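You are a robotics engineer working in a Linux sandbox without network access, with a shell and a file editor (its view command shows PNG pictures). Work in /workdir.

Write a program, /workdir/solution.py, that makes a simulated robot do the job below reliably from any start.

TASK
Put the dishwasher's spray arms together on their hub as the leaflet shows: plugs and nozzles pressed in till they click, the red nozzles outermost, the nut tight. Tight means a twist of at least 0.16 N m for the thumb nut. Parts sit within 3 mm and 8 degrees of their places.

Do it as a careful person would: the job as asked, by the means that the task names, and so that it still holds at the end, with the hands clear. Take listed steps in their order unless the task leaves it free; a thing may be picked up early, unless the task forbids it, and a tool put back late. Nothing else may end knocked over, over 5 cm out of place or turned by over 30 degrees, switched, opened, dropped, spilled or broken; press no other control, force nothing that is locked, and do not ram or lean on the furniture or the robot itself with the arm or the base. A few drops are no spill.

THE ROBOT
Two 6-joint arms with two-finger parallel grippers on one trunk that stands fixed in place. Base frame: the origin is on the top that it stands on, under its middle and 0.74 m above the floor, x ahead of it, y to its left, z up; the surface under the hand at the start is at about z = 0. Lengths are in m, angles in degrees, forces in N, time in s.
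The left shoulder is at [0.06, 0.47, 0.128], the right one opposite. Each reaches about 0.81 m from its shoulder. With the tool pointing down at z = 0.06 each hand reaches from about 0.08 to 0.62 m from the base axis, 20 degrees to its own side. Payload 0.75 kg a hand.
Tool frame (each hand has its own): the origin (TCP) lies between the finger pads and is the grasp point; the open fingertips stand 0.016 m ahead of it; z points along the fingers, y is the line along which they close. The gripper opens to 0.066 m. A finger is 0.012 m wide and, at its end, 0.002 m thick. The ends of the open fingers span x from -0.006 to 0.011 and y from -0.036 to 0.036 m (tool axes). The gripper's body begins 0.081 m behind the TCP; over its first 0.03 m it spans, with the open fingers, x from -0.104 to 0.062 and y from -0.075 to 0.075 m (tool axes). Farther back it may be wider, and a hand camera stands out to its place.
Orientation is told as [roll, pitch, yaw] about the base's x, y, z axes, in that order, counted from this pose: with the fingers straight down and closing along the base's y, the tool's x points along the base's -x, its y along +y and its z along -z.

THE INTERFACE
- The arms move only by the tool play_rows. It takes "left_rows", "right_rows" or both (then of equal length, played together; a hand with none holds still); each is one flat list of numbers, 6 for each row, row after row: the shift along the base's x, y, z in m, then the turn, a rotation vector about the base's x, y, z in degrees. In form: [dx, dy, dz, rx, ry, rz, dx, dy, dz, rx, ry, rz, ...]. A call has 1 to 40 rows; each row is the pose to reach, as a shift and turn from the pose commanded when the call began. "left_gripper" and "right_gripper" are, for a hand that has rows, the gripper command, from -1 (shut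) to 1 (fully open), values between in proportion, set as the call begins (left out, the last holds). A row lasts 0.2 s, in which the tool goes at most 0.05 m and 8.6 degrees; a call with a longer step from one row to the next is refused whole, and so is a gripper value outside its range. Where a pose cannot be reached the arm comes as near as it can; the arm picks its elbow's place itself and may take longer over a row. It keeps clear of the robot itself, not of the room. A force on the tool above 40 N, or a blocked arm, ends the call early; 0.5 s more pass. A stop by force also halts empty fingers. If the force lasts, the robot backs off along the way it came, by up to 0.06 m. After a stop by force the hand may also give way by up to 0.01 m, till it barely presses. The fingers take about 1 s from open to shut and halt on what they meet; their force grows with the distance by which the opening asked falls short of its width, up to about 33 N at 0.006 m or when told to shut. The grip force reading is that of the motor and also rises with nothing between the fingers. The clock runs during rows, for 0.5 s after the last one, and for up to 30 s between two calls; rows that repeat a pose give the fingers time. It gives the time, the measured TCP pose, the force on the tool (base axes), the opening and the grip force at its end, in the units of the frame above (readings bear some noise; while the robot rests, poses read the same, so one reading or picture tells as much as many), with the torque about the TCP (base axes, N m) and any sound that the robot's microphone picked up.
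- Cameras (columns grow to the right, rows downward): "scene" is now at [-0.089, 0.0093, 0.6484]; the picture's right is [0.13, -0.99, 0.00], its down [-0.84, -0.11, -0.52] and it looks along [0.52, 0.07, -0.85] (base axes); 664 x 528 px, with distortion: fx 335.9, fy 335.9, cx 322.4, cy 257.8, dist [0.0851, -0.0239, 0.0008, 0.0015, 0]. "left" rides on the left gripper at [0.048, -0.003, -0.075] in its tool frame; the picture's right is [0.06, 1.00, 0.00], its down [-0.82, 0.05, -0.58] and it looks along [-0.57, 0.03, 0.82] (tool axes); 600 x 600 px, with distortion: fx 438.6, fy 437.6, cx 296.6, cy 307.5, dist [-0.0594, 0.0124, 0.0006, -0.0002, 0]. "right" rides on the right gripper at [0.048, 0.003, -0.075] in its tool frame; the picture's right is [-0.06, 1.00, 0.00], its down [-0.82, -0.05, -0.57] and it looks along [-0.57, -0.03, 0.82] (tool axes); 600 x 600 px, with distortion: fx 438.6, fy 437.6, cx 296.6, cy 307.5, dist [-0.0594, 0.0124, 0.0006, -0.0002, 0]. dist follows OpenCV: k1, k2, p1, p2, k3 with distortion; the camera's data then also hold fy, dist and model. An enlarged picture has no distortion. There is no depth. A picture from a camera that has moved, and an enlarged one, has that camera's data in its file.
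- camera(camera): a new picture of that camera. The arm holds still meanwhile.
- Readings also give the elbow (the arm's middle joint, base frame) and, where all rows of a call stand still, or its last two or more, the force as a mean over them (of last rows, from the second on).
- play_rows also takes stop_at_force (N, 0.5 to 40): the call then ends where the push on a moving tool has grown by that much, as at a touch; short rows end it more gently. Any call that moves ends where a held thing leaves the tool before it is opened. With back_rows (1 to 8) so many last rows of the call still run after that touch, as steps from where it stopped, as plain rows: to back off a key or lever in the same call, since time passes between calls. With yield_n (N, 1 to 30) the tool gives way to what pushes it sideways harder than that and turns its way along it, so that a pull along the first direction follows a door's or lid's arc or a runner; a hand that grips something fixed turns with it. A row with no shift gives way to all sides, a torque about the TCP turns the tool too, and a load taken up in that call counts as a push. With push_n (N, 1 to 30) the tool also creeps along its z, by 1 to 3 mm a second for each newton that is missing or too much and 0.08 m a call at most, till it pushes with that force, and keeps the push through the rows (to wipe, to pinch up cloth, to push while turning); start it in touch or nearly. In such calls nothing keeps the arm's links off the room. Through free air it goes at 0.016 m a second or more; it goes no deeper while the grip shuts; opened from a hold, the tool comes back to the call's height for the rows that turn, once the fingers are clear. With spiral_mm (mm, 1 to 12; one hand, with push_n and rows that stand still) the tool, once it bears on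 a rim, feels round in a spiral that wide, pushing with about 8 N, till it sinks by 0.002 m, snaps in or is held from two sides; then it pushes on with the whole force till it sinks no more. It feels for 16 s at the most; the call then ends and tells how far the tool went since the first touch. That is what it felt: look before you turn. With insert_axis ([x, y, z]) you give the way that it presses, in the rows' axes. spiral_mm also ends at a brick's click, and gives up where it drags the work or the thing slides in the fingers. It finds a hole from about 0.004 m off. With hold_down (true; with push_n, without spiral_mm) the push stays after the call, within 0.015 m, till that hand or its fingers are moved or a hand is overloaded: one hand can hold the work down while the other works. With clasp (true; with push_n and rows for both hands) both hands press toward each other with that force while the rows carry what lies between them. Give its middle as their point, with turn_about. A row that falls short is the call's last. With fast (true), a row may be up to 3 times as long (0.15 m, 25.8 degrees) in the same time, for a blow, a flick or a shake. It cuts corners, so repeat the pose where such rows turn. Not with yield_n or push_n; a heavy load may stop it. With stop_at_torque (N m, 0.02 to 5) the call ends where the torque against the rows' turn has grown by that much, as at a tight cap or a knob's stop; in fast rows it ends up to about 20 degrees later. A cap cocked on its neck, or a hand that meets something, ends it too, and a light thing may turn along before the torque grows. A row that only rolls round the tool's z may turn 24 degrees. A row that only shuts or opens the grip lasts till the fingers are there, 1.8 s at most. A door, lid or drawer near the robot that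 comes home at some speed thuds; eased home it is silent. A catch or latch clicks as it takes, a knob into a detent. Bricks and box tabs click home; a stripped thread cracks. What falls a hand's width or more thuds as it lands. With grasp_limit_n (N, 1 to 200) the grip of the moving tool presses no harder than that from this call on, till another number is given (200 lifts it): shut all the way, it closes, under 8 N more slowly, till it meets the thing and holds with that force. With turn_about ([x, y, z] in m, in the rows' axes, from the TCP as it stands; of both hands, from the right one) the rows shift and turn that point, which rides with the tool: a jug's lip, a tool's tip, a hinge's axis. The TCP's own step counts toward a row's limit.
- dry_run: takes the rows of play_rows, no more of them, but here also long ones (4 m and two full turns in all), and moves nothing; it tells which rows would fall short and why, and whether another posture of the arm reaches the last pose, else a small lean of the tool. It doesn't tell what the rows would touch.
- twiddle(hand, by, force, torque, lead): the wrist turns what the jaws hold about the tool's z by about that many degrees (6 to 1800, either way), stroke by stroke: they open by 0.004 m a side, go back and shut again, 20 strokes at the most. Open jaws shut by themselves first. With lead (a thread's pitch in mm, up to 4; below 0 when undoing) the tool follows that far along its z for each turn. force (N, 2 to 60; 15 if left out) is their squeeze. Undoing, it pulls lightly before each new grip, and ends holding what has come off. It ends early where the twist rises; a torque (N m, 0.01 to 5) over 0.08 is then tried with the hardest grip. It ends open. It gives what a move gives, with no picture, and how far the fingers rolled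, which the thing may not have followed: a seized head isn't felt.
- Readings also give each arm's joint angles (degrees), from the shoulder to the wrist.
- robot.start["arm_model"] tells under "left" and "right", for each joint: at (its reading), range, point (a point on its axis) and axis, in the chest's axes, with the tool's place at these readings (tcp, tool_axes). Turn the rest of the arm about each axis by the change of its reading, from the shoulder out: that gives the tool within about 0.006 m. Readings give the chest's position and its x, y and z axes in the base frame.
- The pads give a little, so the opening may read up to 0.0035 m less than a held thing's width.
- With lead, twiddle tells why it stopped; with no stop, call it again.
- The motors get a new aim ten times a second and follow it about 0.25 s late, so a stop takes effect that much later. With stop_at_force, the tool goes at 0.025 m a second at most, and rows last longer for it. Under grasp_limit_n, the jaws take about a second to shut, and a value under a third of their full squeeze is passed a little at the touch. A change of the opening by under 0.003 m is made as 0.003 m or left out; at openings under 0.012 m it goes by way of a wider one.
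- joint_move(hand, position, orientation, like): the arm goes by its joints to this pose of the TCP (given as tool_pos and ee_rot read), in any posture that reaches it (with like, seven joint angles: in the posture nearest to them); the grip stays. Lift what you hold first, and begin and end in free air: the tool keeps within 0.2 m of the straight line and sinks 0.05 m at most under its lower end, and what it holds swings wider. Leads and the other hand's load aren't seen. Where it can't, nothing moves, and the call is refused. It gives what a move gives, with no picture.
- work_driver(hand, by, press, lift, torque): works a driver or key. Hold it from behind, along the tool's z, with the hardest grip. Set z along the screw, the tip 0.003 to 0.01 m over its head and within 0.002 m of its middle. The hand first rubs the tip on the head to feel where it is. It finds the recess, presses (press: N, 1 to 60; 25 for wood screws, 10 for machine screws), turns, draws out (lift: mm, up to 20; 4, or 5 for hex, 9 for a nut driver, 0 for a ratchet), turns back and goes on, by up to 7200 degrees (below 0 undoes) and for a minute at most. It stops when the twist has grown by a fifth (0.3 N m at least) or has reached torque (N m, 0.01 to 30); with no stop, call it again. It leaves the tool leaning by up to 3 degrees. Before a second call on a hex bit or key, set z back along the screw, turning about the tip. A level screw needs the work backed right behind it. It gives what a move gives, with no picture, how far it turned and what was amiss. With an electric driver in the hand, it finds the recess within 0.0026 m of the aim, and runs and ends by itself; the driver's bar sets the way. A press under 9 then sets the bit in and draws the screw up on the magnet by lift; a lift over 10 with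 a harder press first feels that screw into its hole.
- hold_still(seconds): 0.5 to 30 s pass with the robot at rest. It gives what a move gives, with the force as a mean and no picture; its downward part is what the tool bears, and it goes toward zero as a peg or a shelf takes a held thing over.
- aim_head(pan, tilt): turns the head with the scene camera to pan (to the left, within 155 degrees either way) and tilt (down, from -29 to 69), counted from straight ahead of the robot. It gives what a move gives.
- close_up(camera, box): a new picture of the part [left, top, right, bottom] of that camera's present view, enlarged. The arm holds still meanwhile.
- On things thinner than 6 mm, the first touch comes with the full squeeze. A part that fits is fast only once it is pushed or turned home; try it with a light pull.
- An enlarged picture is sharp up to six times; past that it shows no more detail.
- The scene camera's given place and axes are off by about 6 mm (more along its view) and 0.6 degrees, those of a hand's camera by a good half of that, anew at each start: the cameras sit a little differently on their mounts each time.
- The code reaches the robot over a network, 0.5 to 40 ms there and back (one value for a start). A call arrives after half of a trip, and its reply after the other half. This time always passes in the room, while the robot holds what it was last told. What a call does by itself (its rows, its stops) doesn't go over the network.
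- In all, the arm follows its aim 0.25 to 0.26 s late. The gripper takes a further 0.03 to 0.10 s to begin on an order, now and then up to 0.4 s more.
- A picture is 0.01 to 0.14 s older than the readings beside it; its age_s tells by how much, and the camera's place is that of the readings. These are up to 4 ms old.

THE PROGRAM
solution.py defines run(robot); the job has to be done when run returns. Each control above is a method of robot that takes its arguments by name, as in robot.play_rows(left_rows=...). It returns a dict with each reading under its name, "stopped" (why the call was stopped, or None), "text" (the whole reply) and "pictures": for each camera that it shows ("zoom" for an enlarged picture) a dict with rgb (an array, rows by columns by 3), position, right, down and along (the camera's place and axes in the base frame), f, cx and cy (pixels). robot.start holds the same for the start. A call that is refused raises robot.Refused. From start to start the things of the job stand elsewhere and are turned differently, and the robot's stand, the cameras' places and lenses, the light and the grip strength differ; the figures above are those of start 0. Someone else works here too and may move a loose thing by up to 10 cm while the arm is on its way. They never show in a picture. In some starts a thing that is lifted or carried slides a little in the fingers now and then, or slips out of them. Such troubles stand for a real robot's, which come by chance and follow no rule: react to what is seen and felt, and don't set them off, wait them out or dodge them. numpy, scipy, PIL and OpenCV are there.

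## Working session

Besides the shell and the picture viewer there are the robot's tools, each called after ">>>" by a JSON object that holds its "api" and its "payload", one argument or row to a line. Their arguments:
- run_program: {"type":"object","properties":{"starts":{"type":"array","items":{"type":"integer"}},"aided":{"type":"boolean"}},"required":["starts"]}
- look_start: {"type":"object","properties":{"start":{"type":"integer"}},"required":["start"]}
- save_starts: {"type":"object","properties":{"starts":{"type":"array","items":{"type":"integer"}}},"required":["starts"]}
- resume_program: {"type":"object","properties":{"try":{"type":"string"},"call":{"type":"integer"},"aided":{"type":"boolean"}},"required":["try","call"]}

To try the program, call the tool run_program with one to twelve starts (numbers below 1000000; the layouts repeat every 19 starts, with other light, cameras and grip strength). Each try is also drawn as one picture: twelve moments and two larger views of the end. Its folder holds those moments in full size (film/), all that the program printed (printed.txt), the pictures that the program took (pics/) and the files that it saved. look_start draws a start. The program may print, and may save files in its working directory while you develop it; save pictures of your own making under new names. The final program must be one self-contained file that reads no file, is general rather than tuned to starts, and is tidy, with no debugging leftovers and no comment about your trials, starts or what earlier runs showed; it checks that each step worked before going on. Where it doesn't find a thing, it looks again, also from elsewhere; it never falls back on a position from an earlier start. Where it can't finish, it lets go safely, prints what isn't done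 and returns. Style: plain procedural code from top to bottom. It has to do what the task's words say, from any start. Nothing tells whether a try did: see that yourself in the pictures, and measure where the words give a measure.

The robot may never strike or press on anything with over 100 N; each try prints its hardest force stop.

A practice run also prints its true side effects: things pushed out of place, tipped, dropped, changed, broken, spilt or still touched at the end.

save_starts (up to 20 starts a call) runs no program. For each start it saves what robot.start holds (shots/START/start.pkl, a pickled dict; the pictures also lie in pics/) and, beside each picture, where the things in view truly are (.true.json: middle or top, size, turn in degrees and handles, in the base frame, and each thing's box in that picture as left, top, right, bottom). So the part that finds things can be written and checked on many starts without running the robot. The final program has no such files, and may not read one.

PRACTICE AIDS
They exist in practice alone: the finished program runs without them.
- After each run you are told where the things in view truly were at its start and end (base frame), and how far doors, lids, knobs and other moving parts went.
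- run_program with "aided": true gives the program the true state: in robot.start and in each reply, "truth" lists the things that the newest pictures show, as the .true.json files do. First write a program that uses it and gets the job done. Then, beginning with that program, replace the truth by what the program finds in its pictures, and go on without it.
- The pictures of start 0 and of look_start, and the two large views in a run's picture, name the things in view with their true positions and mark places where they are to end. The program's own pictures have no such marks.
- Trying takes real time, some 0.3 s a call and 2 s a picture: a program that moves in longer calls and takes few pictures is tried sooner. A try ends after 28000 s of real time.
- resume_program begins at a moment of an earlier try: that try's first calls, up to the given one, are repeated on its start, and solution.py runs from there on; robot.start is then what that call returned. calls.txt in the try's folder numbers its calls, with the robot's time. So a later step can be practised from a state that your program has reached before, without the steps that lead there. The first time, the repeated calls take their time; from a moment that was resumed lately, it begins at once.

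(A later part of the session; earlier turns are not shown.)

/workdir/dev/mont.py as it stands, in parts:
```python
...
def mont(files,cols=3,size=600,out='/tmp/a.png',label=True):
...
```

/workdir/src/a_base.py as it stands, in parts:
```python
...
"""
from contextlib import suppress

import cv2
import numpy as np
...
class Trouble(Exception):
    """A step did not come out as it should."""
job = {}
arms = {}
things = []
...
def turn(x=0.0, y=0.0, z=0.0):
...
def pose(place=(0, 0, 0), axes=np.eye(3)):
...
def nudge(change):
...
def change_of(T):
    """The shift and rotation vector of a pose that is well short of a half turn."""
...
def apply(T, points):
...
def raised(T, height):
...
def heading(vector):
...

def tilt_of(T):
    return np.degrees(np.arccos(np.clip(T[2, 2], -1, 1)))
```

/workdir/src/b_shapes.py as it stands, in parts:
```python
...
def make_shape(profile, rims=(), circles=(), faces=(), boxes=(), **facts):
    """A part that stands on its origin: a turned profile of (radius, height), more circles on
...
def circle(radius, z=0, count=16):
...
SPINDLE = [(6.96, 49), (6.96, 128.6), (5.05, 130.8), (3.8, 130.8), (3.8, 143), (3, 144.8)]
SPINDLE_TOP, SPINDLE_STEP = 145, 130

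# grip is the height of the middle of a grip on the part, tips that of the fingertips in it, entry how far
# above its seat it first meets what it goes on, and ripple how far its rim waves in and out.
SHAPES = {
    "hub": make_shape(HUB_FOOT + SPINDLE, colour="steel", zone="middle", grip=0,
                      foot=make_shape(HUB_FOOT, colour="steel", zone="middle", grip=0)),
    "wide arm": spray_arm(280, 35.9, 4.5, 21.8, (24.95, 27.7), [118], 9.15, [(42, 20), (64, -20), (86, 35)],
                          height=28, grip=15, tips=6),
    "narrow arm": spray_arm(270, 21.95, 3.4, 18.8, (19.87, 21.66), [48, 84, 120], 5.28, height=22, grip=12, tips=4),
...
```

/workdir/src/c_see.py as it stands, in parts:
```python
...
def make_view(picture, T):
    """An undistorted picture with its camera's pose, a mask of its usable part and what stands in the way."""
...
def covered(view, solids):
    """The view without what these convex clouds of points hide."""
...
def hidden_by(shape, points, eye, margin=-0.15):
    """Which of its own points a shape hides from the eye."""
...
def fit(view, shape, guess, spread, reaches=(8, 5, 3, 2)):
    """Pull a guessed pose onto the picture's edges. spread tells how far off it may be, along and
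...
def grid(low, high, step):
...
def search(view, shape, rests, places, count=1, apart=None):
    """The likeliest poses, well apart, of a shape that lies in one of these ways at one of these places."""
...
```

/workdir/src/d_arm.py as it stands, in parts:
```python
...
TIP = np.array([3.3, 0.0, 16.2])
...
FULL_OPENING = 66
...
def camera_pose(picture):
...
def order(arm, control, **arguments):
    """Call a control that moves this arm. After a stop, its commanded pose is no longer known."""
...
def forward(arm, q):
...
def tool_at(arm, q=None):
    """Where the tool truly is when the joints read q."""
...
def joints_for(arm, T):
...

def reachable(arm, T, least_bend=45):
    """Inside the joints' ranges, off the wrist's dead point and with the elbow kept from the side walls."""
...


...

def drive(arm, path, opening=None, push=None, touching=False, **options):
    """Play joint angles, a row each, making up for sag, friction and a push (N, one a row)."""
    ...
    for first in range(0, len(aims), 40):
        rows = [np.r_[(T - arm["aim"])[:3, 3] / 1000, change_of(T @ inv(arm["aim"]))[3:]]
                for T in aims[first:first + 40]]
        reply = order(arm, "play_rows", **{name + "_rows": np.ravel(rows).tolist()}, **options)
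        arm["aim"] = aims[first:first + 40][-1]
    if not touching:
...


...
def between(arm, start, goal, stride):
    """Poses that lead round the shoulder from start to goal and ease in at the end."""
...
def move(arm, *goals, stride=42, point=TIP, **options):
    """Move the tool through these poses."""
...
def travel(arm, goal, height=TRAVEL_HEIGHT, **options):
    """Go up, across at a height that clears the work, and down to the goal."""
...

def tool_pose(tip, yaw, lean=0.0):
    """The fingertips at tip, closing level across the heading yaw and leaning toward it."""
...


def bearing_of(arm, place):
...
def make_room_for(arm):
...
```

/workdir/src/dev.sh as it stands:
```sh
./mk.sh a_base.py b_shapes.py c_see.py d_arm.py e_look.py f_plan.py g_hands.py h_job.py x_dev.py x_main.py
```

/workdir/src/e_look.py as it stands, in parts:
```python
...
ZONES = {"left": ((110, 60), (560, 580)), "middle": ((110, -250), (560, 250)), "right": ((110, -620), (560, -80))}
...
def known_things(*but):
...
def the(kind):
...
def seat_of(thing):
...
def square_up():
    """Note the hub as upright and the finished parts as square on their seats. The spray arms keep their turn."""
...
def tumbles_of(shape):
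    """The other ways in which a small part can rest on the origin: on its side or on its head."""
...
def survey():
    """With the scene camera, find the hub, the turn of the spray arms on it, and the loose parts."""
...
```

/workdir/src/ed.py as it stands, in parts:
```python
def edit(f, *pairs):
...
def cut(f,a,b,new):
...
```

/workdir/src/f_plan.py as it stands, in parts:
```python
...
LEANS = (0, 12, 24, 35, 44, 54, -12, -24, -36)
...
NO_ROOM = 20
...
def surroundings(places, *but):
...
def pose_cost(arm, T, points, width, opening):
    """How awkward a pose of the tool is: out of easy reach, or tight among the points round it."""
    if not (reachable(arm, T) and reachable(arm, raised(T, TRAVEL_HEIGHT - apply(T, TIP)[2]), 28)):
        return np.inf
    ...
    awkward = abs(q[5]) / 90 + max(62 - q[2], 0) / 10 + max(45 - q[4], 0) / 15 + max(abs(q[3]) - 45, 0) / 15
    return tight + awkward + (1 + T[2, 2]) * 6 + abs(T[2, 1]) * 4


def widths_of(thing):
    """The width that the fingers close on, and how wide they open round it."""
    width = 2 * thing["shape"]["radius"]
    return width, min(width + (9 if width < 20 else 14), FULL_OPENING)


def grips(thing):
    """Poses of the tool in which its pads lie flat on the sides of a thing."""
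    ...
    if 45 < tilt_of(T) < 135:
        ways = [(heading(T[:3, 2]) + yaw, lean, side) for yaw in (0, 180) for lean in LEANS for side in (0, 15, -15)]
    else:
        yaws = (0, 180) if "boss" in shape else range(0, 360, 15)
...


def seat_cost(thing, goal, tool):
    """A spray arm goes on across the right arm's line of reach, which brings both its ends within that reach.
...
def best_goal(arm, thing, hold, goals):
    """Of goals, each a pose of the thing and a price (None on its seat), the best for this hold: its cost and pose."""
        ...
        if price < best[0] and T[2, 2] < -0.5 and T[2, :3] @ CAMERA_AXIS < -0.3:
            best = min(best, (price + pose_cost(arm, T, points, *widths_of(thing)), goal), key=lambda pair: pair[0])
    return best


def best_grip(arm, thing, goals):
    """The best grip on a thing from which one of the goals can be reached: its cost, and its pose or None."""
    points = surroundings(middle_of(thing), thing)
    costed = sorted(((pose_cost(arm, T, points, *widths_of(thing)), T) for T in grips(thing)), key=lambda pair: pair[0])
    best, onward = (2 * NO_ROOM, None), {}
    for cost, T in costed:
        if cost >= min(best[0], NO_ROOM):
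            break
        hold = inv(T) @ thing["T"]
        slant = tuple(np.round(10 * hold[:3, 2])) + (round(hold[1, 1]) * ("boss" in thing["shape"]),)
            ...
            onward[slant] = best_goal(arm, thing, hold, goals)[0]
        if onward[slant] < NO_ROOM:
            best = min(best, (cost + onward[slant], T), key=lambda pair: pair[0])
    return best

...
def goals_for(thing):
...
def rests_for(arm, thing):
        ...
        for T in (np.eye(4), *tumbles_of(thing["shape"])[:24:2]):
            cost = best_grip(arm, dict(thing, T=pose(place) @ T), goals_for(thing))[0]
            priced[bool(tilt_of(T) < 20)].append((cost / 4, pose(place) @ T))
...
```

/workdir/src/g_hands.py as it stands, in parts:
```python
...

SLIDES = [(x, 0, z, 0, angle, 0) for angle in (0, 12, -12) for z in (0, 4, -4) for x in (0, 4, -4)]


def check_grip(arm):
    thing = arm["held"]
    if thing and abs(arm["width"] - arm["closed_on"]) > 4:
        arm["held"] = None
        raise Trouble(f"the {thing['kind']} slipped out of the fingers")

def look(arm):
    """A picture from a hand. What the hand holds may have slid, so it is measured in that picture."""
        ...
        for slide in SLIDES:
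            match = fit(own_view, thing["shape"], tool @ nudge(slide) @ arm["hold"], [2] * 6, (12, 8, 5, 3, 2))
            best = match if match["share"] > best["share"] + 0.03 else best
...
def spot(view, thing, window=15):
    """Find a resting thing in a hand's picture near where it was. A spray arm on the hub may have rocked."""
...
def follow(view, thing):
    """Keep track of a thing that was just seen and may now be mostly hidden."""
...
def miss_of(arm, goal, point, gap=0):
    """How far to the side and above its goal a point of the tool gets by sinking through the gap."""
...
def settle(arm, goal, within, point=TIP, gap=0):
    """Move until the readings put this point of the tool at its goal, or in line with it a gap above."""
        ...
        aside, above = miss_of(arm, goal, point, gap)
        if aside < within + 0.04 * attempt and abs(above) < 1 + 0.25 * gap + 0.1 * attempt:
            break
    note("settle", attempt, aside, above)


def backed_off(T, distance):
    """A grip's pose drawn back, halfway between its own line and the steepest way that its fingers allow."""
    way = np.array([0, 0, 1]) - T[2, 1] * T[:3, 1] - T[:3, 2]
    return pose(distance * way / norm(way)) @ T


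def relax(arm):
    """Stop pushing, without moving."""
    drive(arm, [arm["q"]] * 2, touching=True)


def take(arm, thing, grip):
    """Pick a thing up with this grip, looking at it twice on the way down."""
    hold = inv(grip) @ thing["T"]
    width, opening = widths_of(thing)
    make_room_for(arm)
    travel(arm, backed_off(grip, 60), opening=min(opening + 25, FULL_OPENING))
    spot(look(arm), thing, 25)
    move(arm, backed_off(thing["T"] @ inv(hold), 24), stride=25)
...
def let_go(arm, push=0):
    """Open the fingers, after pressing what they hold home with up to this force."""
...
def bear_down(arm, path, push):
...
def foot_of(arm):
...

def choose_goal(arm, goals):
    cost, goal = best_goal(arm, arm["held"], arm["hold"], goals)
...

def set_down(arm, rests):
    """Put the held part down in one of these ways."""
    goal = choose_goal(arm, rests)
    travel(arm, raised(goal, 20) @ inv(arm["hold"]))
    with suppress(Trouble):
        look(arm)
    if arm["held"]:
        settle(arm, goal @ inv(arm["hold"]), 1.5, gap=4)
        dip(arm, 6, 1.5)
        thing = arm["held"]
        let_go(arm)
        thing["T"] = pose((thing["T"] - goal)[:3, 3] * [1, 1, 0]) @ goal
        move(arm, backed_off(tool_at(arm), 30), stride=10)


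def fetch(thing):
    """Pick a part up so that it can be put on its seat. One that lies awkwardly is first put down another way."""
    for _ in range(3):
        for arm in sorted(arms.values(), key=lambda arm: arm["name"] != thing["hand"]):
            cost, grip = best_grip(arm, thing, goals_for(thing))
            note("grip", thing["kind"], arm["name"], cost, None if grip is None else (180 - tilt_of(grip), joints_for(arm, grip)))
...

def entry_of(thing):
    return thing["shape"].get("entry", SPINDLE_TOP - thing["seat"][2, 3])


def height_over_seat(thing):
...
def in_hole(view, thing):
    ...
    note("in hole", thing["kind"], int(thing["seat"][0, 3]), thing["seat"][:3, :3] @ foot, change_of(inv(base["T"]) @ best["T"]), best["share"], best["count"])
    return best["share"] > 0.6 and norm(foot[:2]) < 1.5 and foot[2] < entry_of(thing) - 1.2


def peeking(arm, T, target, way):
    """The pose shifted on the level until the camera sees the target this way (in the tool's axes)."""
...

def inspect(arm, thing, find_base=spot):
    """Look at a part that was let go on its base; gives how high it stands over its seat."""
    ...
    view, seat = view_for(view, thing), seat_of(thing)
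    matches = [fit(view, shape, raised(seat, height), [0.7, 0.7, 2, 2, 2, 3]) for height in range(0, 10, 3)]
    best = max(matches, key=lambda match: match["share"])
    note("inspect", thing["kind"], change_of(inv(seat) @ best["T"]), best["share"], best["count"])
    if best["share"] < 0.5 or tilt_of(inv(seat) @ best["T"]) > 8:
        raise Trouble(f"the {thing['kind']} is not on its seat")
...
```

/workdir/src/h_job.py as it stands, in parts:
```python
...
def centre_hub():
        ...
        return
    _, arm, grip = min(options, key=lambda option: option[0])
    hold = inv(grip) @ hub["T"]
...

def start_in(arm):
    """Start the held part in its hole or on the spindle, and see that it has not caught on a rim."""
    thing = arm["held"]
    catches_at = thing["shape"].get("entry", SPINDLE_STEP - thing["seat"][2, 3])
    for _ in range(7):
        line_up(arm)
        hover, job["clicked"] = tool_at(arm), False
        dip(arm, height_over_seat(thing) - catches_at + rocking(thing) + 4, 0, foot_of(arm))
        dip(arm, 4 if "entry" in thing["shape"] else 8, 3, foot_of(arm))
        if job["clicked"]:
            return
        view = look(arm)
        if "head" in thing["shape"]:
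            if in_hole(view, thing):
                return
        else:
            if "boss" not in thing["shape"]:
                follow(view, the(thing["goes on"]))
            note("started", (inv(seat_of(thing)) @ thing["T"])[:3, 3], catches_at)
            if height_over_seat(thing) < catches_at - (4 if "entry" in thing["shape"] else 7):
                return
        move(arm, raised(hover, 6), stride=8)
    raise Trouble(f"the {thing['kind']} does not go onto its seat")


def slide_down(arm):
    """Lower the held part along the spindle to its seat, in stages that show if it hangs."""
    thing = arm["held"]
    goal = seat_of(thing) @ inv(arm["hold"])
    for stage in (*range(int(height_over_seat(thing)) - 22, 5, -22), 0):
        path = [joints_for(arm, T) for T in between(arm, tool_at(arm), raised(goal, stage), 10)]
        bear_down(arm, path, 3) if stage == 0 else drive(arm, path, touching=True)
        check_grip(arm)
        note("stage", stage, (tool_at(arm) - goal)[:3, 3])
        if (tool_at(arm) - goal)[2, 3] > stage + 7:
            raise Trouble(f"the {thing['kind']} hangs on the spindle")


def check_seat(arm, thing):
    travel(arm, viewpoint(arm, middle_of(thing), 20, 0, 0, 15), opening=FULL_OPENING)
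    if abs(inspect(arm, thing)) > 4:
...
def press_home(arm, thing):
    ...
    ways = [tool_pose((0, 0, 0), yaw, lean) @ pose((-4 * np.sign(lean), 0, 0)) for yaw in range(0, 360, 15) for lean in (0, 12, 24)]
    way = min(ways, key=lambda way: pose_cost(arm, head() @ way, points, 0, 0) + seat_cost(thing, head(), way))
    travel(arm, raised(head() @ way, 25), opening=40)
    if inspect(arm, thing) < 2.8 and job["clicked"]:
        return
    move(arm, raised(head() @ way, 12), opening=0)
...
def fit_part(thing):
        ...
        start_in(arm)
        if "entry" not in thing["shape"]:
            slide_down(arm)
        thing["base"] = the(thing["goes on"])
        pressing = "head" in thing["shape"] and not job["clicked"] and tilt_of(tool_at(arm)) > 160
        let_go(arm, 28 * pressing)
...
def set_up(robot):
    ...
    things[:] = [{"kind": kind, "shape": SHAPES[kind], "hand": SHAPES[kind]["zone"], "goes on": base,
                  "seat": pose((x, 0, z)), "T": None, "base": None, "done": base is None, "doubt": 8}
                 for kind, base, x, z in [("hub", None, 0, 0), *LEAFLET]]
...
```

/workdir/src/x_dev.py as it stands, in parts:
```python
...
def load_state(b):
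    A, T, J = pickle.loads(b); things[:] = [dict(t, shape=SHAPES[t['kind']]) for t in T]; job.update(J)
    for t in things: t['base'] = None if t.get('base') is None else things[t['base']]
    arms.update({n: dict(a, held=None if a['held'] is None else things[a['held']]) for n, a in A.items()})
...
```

```bash
cd /workdir/src; mkdir -p ../bak/028; cp *.py ../bak/028/; python3 - <<'E'
from ed import *
edit('a_base.py',("from contextlib import suppress\n","from contextlib import suppress\nfrom itertools import product\n"),
("def tilt_of(T):",'''def cheapest(options):
    """Of pairs of a cost and a choice, the one that costs least."""
    return min(options, key=lambda option: option[0], default=(np.inf, None))


def tilt_of(T):'''))
edit('b_shapes.py',("SPINDLE_TOP, SPINDLE_STEP = 145, 130\n","SPINDLE_TOP, SPINDLE_STEP = 145, 130\nSTUD = make_shape([(radius, z - SPINDLE_TOP) for radius, z in SPINDLE[1:]], grip=0)\n"))
edit('d_arm.py',("least_bend=45","least_bend=36"),
('''        rows = [np.r_[(T - arm["aim"])[:3, 3] / 1000, change_of(T @ inv(arm["aim"]))[3:]]
                for T in aims[first:first + 40]]
        reply = order(arm, "play_rows", **{name + "_rows": np.ravel(rows).tolist()}, **options)
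''','''        reply = order(arm, "play_rows", **rows_to(arm, aims[first:first + 40]), **options)
'''),
('def drive(arm, path,','''def rows_to(arm, aims):
    rows = [np.r_[(T - arm["aim"])[:3, 3] / 1000, change_of(T @ inv(arm["aim"]))[3:]] for T in aims]
    return {arm["name"] + "_rows": np.ravel(rows).tolist()}


def drive(arm, path,'''),
('def tool_pose(tip','''def backed_off(T, distance):
    """A grip's pose drawn back, halfway between its own line and the steepest way that its fingers allow."""
    way = np.array([0, 0, 1]) - T[2, 1] * T[:3, 1] - T[:3, 2]
    return pose(distance * way / norm(way)) @ T


def clears_own_base(arm, T):
    """For a pose close to the shoulder, ask the robot whether the arm gets there."""
    inward = (arm["shoulder"] - T[:3, 3]) * [1, 1, 0]
    if norm(inward) > 240:
        return True
    poses = between(arm, tool_at(arm), backed_off(T, 150), 60)[::2] + [backed_off(T, 30), pose(3 * inward / norm(inward)) @ T]
    aims = [forward(arm, joints_for(arm, T)) for T in poses]
    return "every row is in reach" in job["robot"].dry_run(**rows_to(arm, aims))["text"]


def tool_pose(tip'''))
edit('f_plan.py',("apply(T, TIP)[2]), 28))","apply(T, TIP)[2]), 25))"),
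("    return tight + awkward + (1","    awkward += 0.7 * max(45 - q[2], 0)\n    return tight + awkward + (1"),
("    return width, min(width + (9 if width < 20 else 14), FULL_OPENING)",
 "    return width, min(width + (14 if width > 20 else 5 if 45 < tilt_of(thing[\"T\"]) < 135 else 9), FULL_OPENING)"),
("for lean in LEANS for side in (0, 15, -15)]","for lean in LEANS\n                for side in (0, 12, -12, 24, -24)]"),
("            best = min(best, (price + pose_cost(arm, T, points, *widths_of(thing)), goal), key=lambda pair: pair[0])",
 "            best = cheapest([best, (price + pose_cost(arm, T, points, *widths_of(thing)), goal)])"),
('''    costed = sorted(((pose_cost(arm, T, points, *widths_of(thing)), T) for T in grips(thing)), key=lambda pair: pair[0])
    best, onward = (2 * NO_ROOM, None), {}
    for cost, T in costed:
        if cost >= min(best[0], NO_ROOM):
            break
''','''    costed = [(pose_cost(arm, T, points, *widths_of(thing)), T) for T in grips(thing)]
    costed = [(cost + tried_before(thing, T), T) for cost, T in costed if cost < NO_ROOM]
    best, onward = (np.inf, None), {}
    for cost, T in sorted(costed, key=lambda pair: pair[0]):
        if cost >= best[0]:
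            break
'''),
('''        if onward[slant] < NO_ROOM:
            best = min(best, (cost + onward[slant], T), key=lambda pair: pair[0])
''','''        if onward[slant] < min(NO_ROOM, best[0] - cost) and clears_own_base(arm, T):
            best = (cost + onward[slant], T)
'''),
('def best_grip(arm','''def tried_before(thing, T):
    """A price that makes the next try come at a thing from another side."""
    return 4 * sum(np.trace(T[:3, :3].T @ tried[:3, :3]) > 2.9 for tried in thing["tried"])


def best_grip(arm'''),
("cost = best_grip(arm, dict(thing, T=pose(place) @ T), goals_for(thing))[0]","cost = min(best_grip(arm, dict(thing, T=pose(place) @ T), goals_for(thing))[0], 2 * NO_ROOM)"))

edit('g_hands.py',
("SLIDES = [(x, 0, z, 0, angle, 0) for angle in (0, 12, -12) for z in (0, 4, -4) for x in (0, 4, -4)]\n",
 "SLIDES = sorted(product((0, 4, -4), (0, 4, -4), range(-30, 31, 6)), key=lambda slide: norm(np.divide(slide, (4, 4, 9))))\n"),
('def look(arm):','''def slid(arm, x, z, angle):
    """The hold after the part has slid and pivoted between the pads."""
    middle = apply(arm["hold"], [0, 0, arm["held"]["shape"]["grip"]])
    return pose(middle + [x, 0, z], turn(y=angle)) @ pose(-middle) @ arm["hold"]


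def look(arm):'''),
('tool @ nudge(slide) @ arm["hold"]','tool @ slid(arm, *slide)'),
('''        if aside < within + 0.04 * attempt and abs(above) < 1 + 0.25 * gap + 0.1 * attempt:
            break
''','''        if aside < within + 0.04 * attempt and abs(above) < (2 if gap else 1) + 0.1 * attempt:
            break
        if attempt > 1 and max(aside, above) > 4:
            raise Trouble(f"something is in the {arm['name']} hand's way")
'''),
('''    width, opening = widths_of(thing)
    make_room_for(arm)
''','''    width, opening = widths_of(thing)
    thing["tried"].append(grip)
    make_room_for(arm)
'''),
('''def entry_of(thing):
    return thing["shape"].get("entry", SPINDLE_TOP - thing["seat"][2, 3])
''','''def entry_of(thing):
    """How far above its seat a part can catch: on its hole's rim, or on the step in the spindle."""
    return thing["shape"].get("entry", SPINDLE_STEP - thing["seat"][2, 3])
'''),
('best["share"] > 0.6 and norm(foot[:2]) < 1.5','best["share"] > 0.6 and best["count"] > 12 and norm(foot[:2]) < 1.5'),
('''    matches = [fit(view, shape, raised(seat, height), [0.7, 0.7, 2, 2, 2, 3]) for height in range(0, 10, 3)]
''','''    matches = [fit(view, shape, raised(seat, height), [0.7, 0.7, 2, 3, 3, 3]) for height in range(0, 10, 3)]
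'''),
('''tilt_of(inv(seat) @ best["T"]) > 8:''','''tilt_of(inv(seat) @ best["T"]) > 8 + 2 * (inv(seat) @ best["T"])[2, 3]:'''))
cut('g_hands.py','def backed_off(','def relax(','')
cut('g_hands.py','def choose_goal(','def fetch(','''def set_down(arm, rests):
    """Put the held part down in one of these ways. If need be, it pivots between the pads as it lands."""
    thing = arm["held"]
    for angle in sorted(range(-36, 37, 12), key=abs):
        hold = slid(arm, 0, 0, angle)
        cost, goal = best_goal(arm, thing, hold, rests)
        if cost < NO_ROOM:
            break
    else:
        raise Trouble(f"there is no way to put the {thing['kind']} down as it is held")
    travel(arm, raised(goal, 20) @ inv(hold))
    check_grip(arm)
    settle(arm, goal @ inv(hold), 1.5, gap=4)
    dip(arm, 6, 1.5)
    thing["T"] = pose((tool_at(arm) @ hold - goal)[:3, 3] * [1, 1, 0]) @ goal
    let_go(arm)
    move(arm, backed_off(tool_at(arm), 30), stride=10)


''')
edit('g_hands.py',('''    thing = arm["held"]
    thing["T"], arm["held"] = tool_at(arm) @ arm["hold"], None
''','''    thing, arm["held"] = arm["held"], None
'''))
cut('g_hands.py','def peeking(','def inspect(','''def peek_past(arm, T, target):
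    """The pose, shifted on the level until the camera sees the target past the held part."""
    thing, eye, options = arm["held"], apply(T, arm["mount"][:3, 3]), []
    points, into_part = surroundings(target, thing), inv(T @ arm["hold"])
    for x, y in product((-0.2, -0.28, -0.36), (0, 0.25, -0.25, 0.5, -0.5)):
        ray = T[:3, :3] @ [x, y, 1]
        shift = target - eye - ray * (target - eye)[2] / ray[2]
        if not hidden_by(thing["shape"], apply(into_part, circle(8) + target - shift), apply(into_part, eye)).any():
            options.append((3 * abs(y) - 8 * x + pose_cost(arm, pose(shift) @ T, points, 0, 0), pose(shift) @ T))
    cost, peek = cheapest(options)
    if cost > 2 * NO_ROOM:
        raise Trouble(f"there is no way to look past the {thing['kind']} as it is held")
    return peek


def centre_on_stud(view, nut):
    """The narrow arm sits loosely on the spindle, so the nut's seat is set by the stud itself."""
    base = the(nut["goes on"])
    match = fit(view, STUD, pose(apply(seat_of(nut), [0, 0, entry_of(nut)])), [1.5, 1.5, 0.5, 0.3, 0.3, 0.1], (12, 8, 5, 3, 2))
    note("stud", (inv(base["T"]) @ match["T"])[:3, 3], match["share"], match["count"])
    if match["share"] > 0.55:
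        nut["seat"][:2, 3] = (inv(base["T"]) @ match["T"])[:2, 3]


def line_up(arm, offset):
    """Look past the held part at its seat, then bring it in line with that (but for an offset), just clear of it."""
    def tool_over_entry(height):
        return pose(offset) @ seat_of(thing) @ pose((0, 0, entry_of(thing) + height)) @ inv(arm["hold"])

    thing, base = arm["held"], the(arm["held"]["goes on"])
    on_hub, roomy = base is the("hub"), "boss" in thing["shape"]
    gap = 4 + (SPINDLE_TOP - SPINDLE_STEP) * on_hub
    square_up()
    cost, goal = best_goal(arm, thing, arm["hold"], goals_for(thing))
    if cost >= NO_ROOM:
        raise Trouble(f"there is no way to put the {thing['kind']} in place as it is held")
    thing["seat"] = inv(base["T"]) @ goal
    travel(arm, peek_past(arm, tool_over_entry(gap + 22), apply(tool_over_entry(gap - 4), foot_of(arm))))
    view = look(arm)
    spot(view, base)
    if thing["kind"] == "nut":
        centre_on_stud(view, thing)
    move(arm, tool_over_entry(gap + (16 if roomy else 8)), stride=15)
    for attempt in range(7):
        settle(arm, tool_over_entry(0), 1 if roomy else 0.5, foot_of(arm), gap)
        view = look(arm)
        if not on_hub:
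            follow(view, base)
        aside, above = miss_of(arm, tool_over_entry(0), foot_of(arm), gap)
        note("lined up", aside, above)
        if aside < (1.4 if roomy else 0.8) + 0.1 * attempt and abs(above) < 3:
            return
    raise Trouble(f"the {thing['kind']} could not be lined up")


''')
cut('h_job.py','def start_in(','def check_seat(','''def start_in(arm):
    """Start the held part in its hole or on the spindle, and see that it has not caught on a rim.
    The spindle is hidden under the part, so the tries there step in and out along the arm's reach."""
    thing = arm["held"]
    on_hub = thing["goes on"] == "hub"
    outward = turn(z=bearing_of(arm, seat_of(thing)[:3, 3]))[:, 0]
    for step in -0.5, -1.5, 0.5, -0.5, -2.5, 1.5, -0.5:
        line_up(arm, outward * step * on_hub)
        hover, job["clicked"] = tool_at(arm), False
        dip(arm, height_over_seat(thing) - entry_of(thing) + rocking(thing) + 4, 0, foot_of(arm))
        dip(arm, 8 if on_hub else 4, 3, foot_of(arm))
        if job["clicked"]:
            return
        view = look(arm)
        if "head" in thing["shape"]:
            if in_hole(view, thing):
                return
        else:
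            if not on_hub:
                follow(view, the(thing["goes on"]))
            note("started", (inv(seat_of(thing)) @ thing["T"])[:3, 3], entry_of(thing))
            if height_over_seat(thing) < entry_of(thing) - (7 if on_hub else 4):
                return
        move(arm, raised(hover, 6), stride=8)
    raise Trouble(f"the {thing['kind']} does not go onto its seat")


def slide_down(arm):
    """Lower the held part along the spindle to its seat, in stages that show if it hangs."""
    thing = arm["held"]
    goal = raised(tool_at(arm), -height_over_seat(thing))
    for stage in (*range(int(height_over_seat(thing)) - 22, 5, -22), 0):
        path = [joints_for(arm, T) for T in between(arm, tool_at(arm), raised(goal, stage), 10)]
        if stage:
            drive(arm, path, touching=True)
        else:
            bear_down(arm, path, 3)
        check_grip(arm)
        note("stage", stage, (tool_at(arm) - goal)[:3, 3])
        if (tool_at(arm) - goal)[2, 3] > stage + 7:
            raise Trouble(f"the {thing['kind']} hangs on the spindle")


''')
edit('h_job.py',
('''    way = min(ways, key=lambda way: pose_cost(arm, head() @ way, points, 0, 0) + seat_cost(thing, head(), way))
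''','''    way = min(ways, key=lambda way: pose_cost(arm, head() @ way, points, 0, 0) + seat_cost(thing, head(), way)
              + tried_before(thing, way))
    thing["tried"].append(way)
'''),
('''        if "entry" not in thing["shape"]:
            slide_down(arm)
        thing["base"] = the(thing["goes on"])
''','''        if thing["goes on"] == "hub":
            slide_down(arm)
        thing.update(base=the(thing["goes on"]), T=tool_at(arm) @ arm["hold"], tried=[])
'''),
('"doubt": 8}','"doubt": 8, "tried": []}'),
("_, arm, grip = min(options, key=lambda option: option[0])","_, arm, grip = cheapest(options)"))
edit('x_dev.py',("    for t in things: t['base']","    for t in things: t.setdefault('tried', [])\n    for t in things: t['base']"))
E
sh dev.sh; cat > t28.py <<'E'
"""regression of survey on logged pictures"""
import sys; sys.path.insert(0,'/workdir/src')
from lib import *
use('a_base.py','b_shapes.py','c_see.py','d_arm.py','e_look.py','f_plan.py','g_hands.py','h_job.py','x_dev.py')
import re,time
N=[]
def note(*a): N.append(a)
out=[]
for run_ in sys.argv[1:]:
    st,L=load(run_); seen=set()
    for k,l in enumerate(L):
        if l['call']=='camera' and l['kw']['camera']=='scene':
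            load_state(L[k+3]['state']); key=tuple((bool(t['base']),t['done']) for t in things)+tuple(bool(a['held']) for a in arms.values())
            if key in seen: continue
            seen.add(key)
            def scene_views():
                V=[make_view(p,camera_pose(p)) for p in map(picture,L[k:k+4])]
                return V[0],dict(zip(ZONES,V[1:]))
            N.clear(); t0=time.time(); survey(); tr=l['reply']['truth']; row=[]
            for a in N:
                if a[0]=='turn': row.append(f'turn {a[2]:.0f}/{a[3]:.2f}'); continue
                C=[1000*np.array(x['centre']) for x in tr if NAME.get(x['name'])==a[1]]
                e=min([norm((c-a[3])[:2]) for c in C]+[999]) if len(a)>3 else -1
                out.append((run_,l['n'],a[1],a[2],e))
                if e>14 or e<0 or a[2]<1.1: row.append(f'{a[1]} q{a[2]:.2f} e{e:.0f}')
            print(run_[4:],l['n'],'done',sum(t['done'] for t in things),'t',round(time.time()-t0),*row,sep=' | ',flush=True)
for kind in SHAPES:
    print(kind,'true',np.percentile([o[3] for o in out if o[2]==kind and 0<=o[4]<=14] or [0],[0,5,50]),'false',np.array([o[3] for o in out if o[2]==kind and o[4]>14]))
E
(python3 t28.py 026_start{0,1,2,3,4,5} > /tmp/s1.txt 2>&1 & python3 t28.py 026_start{6,7,8,9,10,11} > /tmp/s2.txt 2>&1; wait); cat /tmp/s1.txt /tmp/s2.txt
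```

```text
start0 | 6 | done | 1 | t | 6 | plug q1.29 e14
start0 | 119 | done | 2 | t | 5 | plug q1.29 e14
start0 | 154 | done | 3 | t | 5 | hub q0.85 e10 | turn 0/0.35 | plug q1.30 e14
start0 | 169 | done | 3 | t | 5 | hub q0.83 e10 | turn 0/0.35 | plug q1.30 e14
start0 | 280 | done | 5 | t | 4 | hub q0.86 e8 | turn -2/0.36
start0 | 328 | done | 5 | t | 5 | hub q0.84 e8 | turn 0/0.35
start0 | 699 | done | 12 | t | 1 | hub q0.88 e8 | turn -2/0.25 | turn -2/0.32
start0 | 714 | done | 12 | t | 1 | hub q0.89 e8 | turn 0/0.25 | turn -2/0.32
start1 | 6 | done | 1 | t | 7 | nut q1.42 e16 | plug q1.26 e15 | red nozzle q1.26 e16 | white nozzle q1.33 e14 | white nozzle q1.26 e14 | white nozzle q1.26 e17
start1 | 107 | done | 2 | t | 6 | nut q1.41 e16 | plug q1.26 e15 | red nozzle q1.26 e16 | white nozzle q1.31 e14 | white nozzle q1.27 e17 | white nozzle q1.24 e14
start1 | 593 | done | 12 | t | 2 | hub q0.00 e-1 | turn 0/0.25 | turn 0/0.29
start1 | 649 | done | 12 | t | 4 | hub q0.00 e-1 | turn 2/0.24 | turn 0/0.30 | red nozzle q1.16 e71
start1 | 699 | done | 13 | t | 3 | hub q0.00 e-1 | turn -2/0.25 | turn 0/0.29 | red nozzle q1.05 e8
start2 | 6 | done | 1 | t | 7
start3 | 6 | done | 1 | t | 6
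start3 | 132 | done | 2 | t | 5 | hub q1.04 e9
start3 | 147 | done | 2 | t | 6 | hub q1.04 e9
start3 | 284 | done | 6 | t | 4 | hub q0.90 e9 | turn 0/0.34
start3 | 300 | done | 6 | t | 4 | hub q0.89 e9 | turn 0/0.34
start3 | 798 | done | 12 | t | 1 | hub q0.79 e8 | turn 0/0.25 | turn 0/0.33
start3 | 813 | done | 12 | t | 2 | hub q0.79 e8 | turn 0/0.25 | turn -2/0.33
start4 | 6 | done | 1 | t | 7 | wide arm q1.02 e14
start4 | 102 | done | 2 | t | 6 | hub q0.96 e3
start4 | 117 | done | 2 | t | 7 | hub q0.97 e3 | wide arm q1.27 e15
start4 | 269 | done | 6 | t | 4 | hub q0.83 e3 | turn 0/0.31
start4 | 605 | done | 12 | t | 2 | hub q0.80 e4 | turn 0/0.24 | turn 0/0.24
start4 | 621 | done | 12 | t | 2 | hub q0.78 e4 | turn 0/0.24 | turn 2/0.24
start4 | 689 | done | 13 | t | 1 | hub q0.78 e4 | turn -6/0.23 | turn 0/0.27
start4 | 701 | done | 13 | t | 1 | hub q0.78 e4 | turn 0/0.23 | turn 0/0.27
start5 | 6 | done | 1 | t | 8 | hub q1.12 e16 | narrow arm q1.25 e15 | spacer q1.42 e18 | nut q1.34 e27 | plug q1.31 e24 | plug q1.25 e26 | red nozzle q1.14 e23 | red nozzle q1.20 e244 | white nozzle q1.28 e20 | white nozzle q1.25 e23 | white nozzle q1.22 e25 | white nozzle q1.19 e23
start5 | 79 | done | 1 | t | 7 | hub q1.16 e15 | narrow arm q1.23 e15 | spacer q1.41 e18 | nut q1.40 e27 | plug q1.31 e24 | plug q1.25 e26 | red nozzle q1.12 e23 | red nozzle q0.95 e243 | white nozzle q1.28 e20 | white nozzle q1.26 e23 | white nozzle q1.21 e25 | white nozzle q1.19 e23
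hub true [0.78 0.78 0.89] false [1.12 1.16]
wide arm true [1.02 1.11 1.33] false [1.27]
narrow arm true [1.2  1.2  1.32] false [1.25 1.23]
ring true [1.46 1.46 1.5 ] false []
spacer true [1.36 1.36 1.41] false [1.42 1.41]
nut true [1.42 1.42 1.44] false [1.42 1.41 1.34 1.4 ]
plug true [1.22 1.22 1.25] false [1.29 1.29 1.3  1.3  1.26 1.26 1.31 1.25 1.31 1.25]
red nozzle true [1.05 1.12 1.19] false [1.26 1.26 1.16 1.14 1.2  1.12 0.95]
white nozzle true [1.2  1.22 1.27] false [1.33 1.26 1.26 1.31 1.27 1.24 1.28 1.25 1.22 1.19 1.28 1.26 1.21 1.19]
start6 | 5 | done | 1 | t | 8 | nut q1.40 e20 | plug q1.29 e17 | plug q1.20 e18 | red nozzle q1.22 e16 | red nozzle q1.00 e21 | white nozzle q1.25 e16 | white nozzle q1.23 e18
start6 | 463 | done | 9 | t | 4 | hub q0.68 e12 | turn 0/0.27 | turn 0/0.27 | red nozzle q1.22 e16 | red nozzle q1.03 e112 | white nozzle q1.21 e18
start6 | 479 | done | 9 | t | 4 | hub q0.68 e12 | turn 0/0.27 | turn 0/0.27 | red nozzle q1.22 e16 | red nozzle q0.96 e21 | white nozzle q1.26 e18 | white nozzle q1.24 e15
start6 | 618 | done | 12 | t | 2 | hub q0.00 e-1 | turn 0/0.23 | turn 0/0.28 | red nozzle q0.98 e21
start6 | 711 | done | 13 | t | 1 | hub q0.00 e-1 | turn 0/0.25 | turn 0/0.31
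start7 | 6 | done | 1 | t | 6 | wide arm q1.35 e18 | narrow arm q1.36 e16 | ring q1.53 e14 | spacer q1.45 e15
start7 | 113 | done | 2 | t | 6 | narrow arm q1.35 e16 | spacer q1.46 e15
start7 | 128 | done | 2 | t | 7 | wide arm q1.34 e17 | narrow arm q1.35 e16 | spacer q1.46 e15
start7 | 322 | done | 6 | t | 4 | hub q0.85 e12 | turn 2/0.32
start7 | 348 | done | 6 | t | 6 | hub q0.84 e12 | turn 0/0.31 | narrow arm q1.36 e16
start7 | 715 | done | 13 | t | 1 | hub q0.86 e11 | turn 2/0.23 | turn 0/0.29
start8 | 6 | done | 1 | t | 8
start8 | 108 | done | 2 | t | 6 | hub q1.07 e5
start8 | 123 | done | 2 | t | 7 | hub q1.07 e5
start9 | 6 | done | 1 | t | 7
start9 | 116 | done | 2 | t | 6
start9 | 132 | done | 2 | t | 6
start9 | 312 | done | 6 | t | 4 | hub q0.84 e9 | turn 2/0.32
start9 | 625 | done | 12 | t | 1 | hub q0.00 e-1 | turn 2/0.26 | turn 0/0.33
start9 | 668 | done | 12 | t | 3 | hub q0.00 e-1 | turn 2/0.26 | turn 0/0.33 | red nozzle q0.99 e47
start10 | 6 | done | 1 | t | 7
start10 | 94 | done | 2 | t | 6
start10 | 109 | done | 2 | t | 7
start10 | 234 | done | 6 | t | 4 | hub q0.87 e7 | turn 2/0.32
start11 | 6 | done | 1 | t | 7
start11 | 103 | done | 2 | t | 6
start11 | 118 | done | 2 | t | 7
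start11 | 305 | done | 6 | t | 4 | hub q0.93 e7 | turn 0/0.34
start11 | 321 | done | 6 | t | 6 | hub q0.92 e7 | turn 0/0.34
start11 | 509 | done | 7 | t | 4 | hub q0.89 e7 | turn 0/0.34 | turn 0/0.28
start11 | 760 | done | 12 | t | 2 | hub q0.85 e7 | turn 0/0.25 | turn 0/0.30
start11 | 775 | done | 12 | t | 2 | hub q0.85 e7 | turn 0/0.25 | turn 0/0.30
start11 | 906 | done | 13 | t | 2 | hub q0.85 e7 | turn 0/0.25 | turn 0/0.32
hub true [0.68 0.74 1.07] false []
wide arm true [1.29 1.3  1.34] false [1.35 1.34]
narrow arm true [1.29 1.29 1.32] false [1.36 1.35 1.35 1.36]
ring true [1.48 1.48 1.52] false [1.53]
spacer true [1.37 1.38 1.42] false [1.45 1.46 1.46]
nut true [1.39 1.4  1.44] false [1.4]
plug true [1.16 1.16 1.24] false [1.29 1.2 ]
red nozzle true [1.11 1.13 1.21] false [1.22 1.   1.22 1.03 1.22 0.96 0.98 0.99]
white nozzle true [1.18 1.2  1.26] false [1.25 1.23 1.21 1.26 1.24]
```

```bash
cd /workdir/src; python3 v.py -p 026_start5 9 026_start6 8 026_start1 596; grep -h "survey red\|hunt" ../runs/026_start5/notes.txt ../runs/026_start6/notes.txt | head -20; python3 - <<'E'
import json
for s in range(19):
    J=json.load(open(f'/workdir/shots/{s}/pics/000_scene.true.json')); J=J if isinstance(J,list) else J['things']
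    print(s,[(t['centre'],t['yaw']+180) for t in J if t['name']=='red nozzle' and t['tilt']>45],[t['name'] for t in J][15:])
E
```

```text
    [9] survey red nozzle 1.15 [ 405.64 -335.57   21.25] 0.0
    [9] survey red nozzle 0
    [82] survey red nozzle 1.13 [ 405.64 -335.57   21.25] 0.0
    [82] survey red nozzle 0.79 [320.42 -86.41  16.5 ] 0.0
    [86] survey red nozzle 1.14 [ 405.64 -335.57   21.25] 0.0
    [86] survey red nozzle 0.78 [320.42 -86.41  16.5 ] 0.0
    [90] survey red nozzle 1.14 [ 405.64 -335.57   21.25] 0.0
    [90] survey red nozzle 0.94 [326.42 -86.91   8.47] 90.0
    [94] survey red nozzle 1.14 [ 405.64 -335.57   21.25] 0.0
    [94] survey red nozzle 0.78 [320.42 -86.41  16.5 ] 0.0
    [8] survey red nozzle 1.22 [ 354.78 -371.47   21.25] 0.0
    [8] survey red nozzle 1.0 [ 268.03 -513.59   13.22] 90.0
    [466] survey red nozzle 1.23 [ 354.78 -371.47   21.25] 0.0
    [466] survey red nozzle 0.96 [ 268.03 -513.59   13.22] 90.0
    [482] survey red nozzle 1.22 [ 354.78 -371.47   21.25] 0.0
    [482] survey red nozzle 0.97 [ 268.03 -513.59   13.22] 90.0
    [621] survey red nozzle 0.99 [ 268.03 -513.59   13.22] 90.0
0 [([0.261, -0.369, 0.014], 1.0)] ['spray arm tray']
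1 [([0.272, -0.41, 0.014], 68.0)] ['spray arm tray']
2 [([0.249, -0.408, 0.014], 75.0)] ['spray arm tray']
3 [([0.272, -0.38, 0.014], 119.0)] ['spray arm tray']
4 [([0.173, -0.379, 0.009], 64.0)] ['spray arm tray']
5 [([0.274, -0.43, 0.014], 331.0)] ['spray arm tray']
6 [([0.248, -0.508, 0.014], 18.0)] ['blue t-shirt']
7 [([0.244, -0.406, 0.014], 345.0)] ['spray arm tray']
8 [([0.256, -0.485, 0.014], 48.0)] ['spray arm tray']
9 [([0.214, -0.349, 0.014], 117.0)] ['spray arm tray']
10 [([0.239, -0.503, 0.014], 96.0)] ['spray arm leaflet']
11 [([0.265, -0.498, 0.014], 239.0)] ['blue t-shirt']
12 [([0.191, -0.337, 0.014], 82.0)] ['blue t-shirt']
13 [([0.235, -0.383, 0.014], 264.0)] ['spray arm tray']
14 [([0.229, -0.577, 0.009], 49.0)] ['spray arm tray']
15 [([0.224, -0.303, 0.014], 70.0)] ['blue t-shirt']
16 [([0.246, -0.334, 0.014], 110.0)] ['spray arm tray']
17 [([0.18, -0.423, 0.009], 76.0)] ['spray arm leaflet']
18 [([0.167, -0.4, 0.009], 63.0)] ['spray arm tray']
```

View /tmp/a.png

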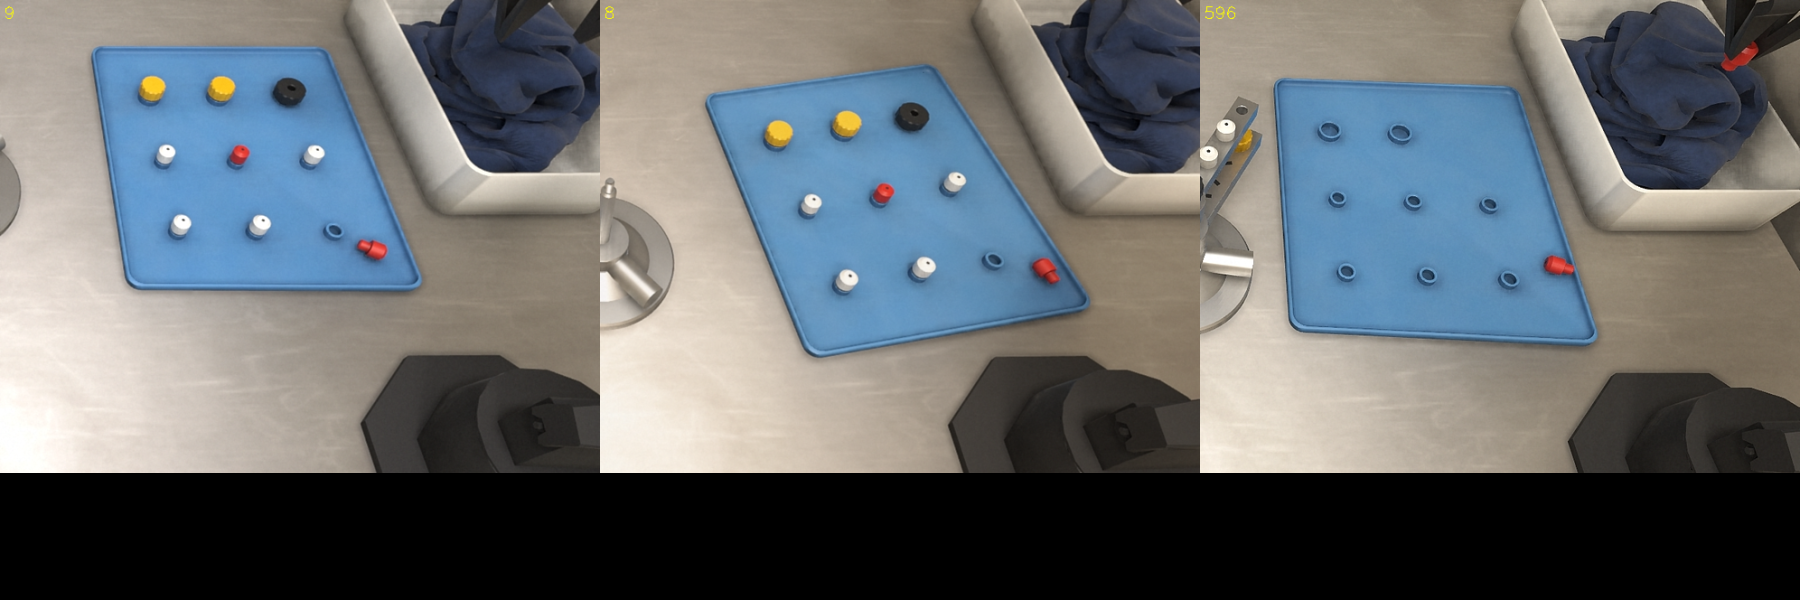

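```bash
cd /workdir/src; cat > t29.py <<'E'
import sys; sys.path.insert(0,'/workdir/src')
from lib import *
use('a_base.py','b_shapes.py','c_see.py','d_arm.py','e_look.py','f_plan.py','g_hands.py','h_job.py','x_dev.py')
ims=[]
for run_,n,z in (('026_start5',9,'right'),('026_start5',8,'middle'),('026_start6',8,'right')):
    st,L=load(run_); l=[l for l in L if l['n']==n][0]; load_state([l for l in L if l['state'] and l['n']>n][0]['state']); p=picture(l); v=make_view(p,camera_pose(p))
    th=things[-1]; sh=th['shape']
    view = covered(v, [apply(other["T"], solid) for other in known_things(th) for solid in other["shape"]["solids"]])
    places = grid(*ZONES[z], sh["step"]) + [0, 0, 3]
    for rests in ([np.eye(4)],tumbles_of(sh)):
        for s,T in search(view,sh,rests,places,3):
            m=fit(view,sh,T,[3,3,3,2,2,2],(3,2,2)); print(run_,z,round(s,2),T[:3,3],round(tilt_of(T)),round(heading(T[:3,2])),m['share'].__round__(2),m['count'])
            ims.append(overlay(view,[(sh,m['T'])],4,2))
mont(ims,6,250)
E
python3 t29.py
```

```text
026_start5 right 0.24 [ 282.5 -446.     3. ] 0 0 0.52 50
026_start5 right 0.18 [350.  -81.5   3. ] 0 0 0.0 0
026_start5 right 0.15 [ 308. -248.    3.] 0 0 0.0 0
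026_start5 right 0.25 [ 297.17 -438.83   11.47] 90 -135 0.5 52
026_start5 right 0.22 [346.77 -64.06  11.47] 90 -105 0.0 0
026_start5 right 0.2 [361.77 -67.06  11.47] 90 -105 0.0 0
026_start6 right 0.21 [ 264.5 -507.5    3. ] 0 0 0.47 46
026_start6 right 0.13 [ 258.5 -381.5    3. ] 0 0 0.6 9
026_start6 right 0.13 [ 455. -428.    3.] 0 0 0.0 0
026_start6 right 0.26 [ 253.06 -519.27   11.47] 90 15 0.74 77
026_start6 right 0.21 [ 271.25 -398.79   11.47] 90 120 0.0 0
026_start6 right 0.17 [ 259.67 -316.67   11.47] 90 135 0.0 0
```

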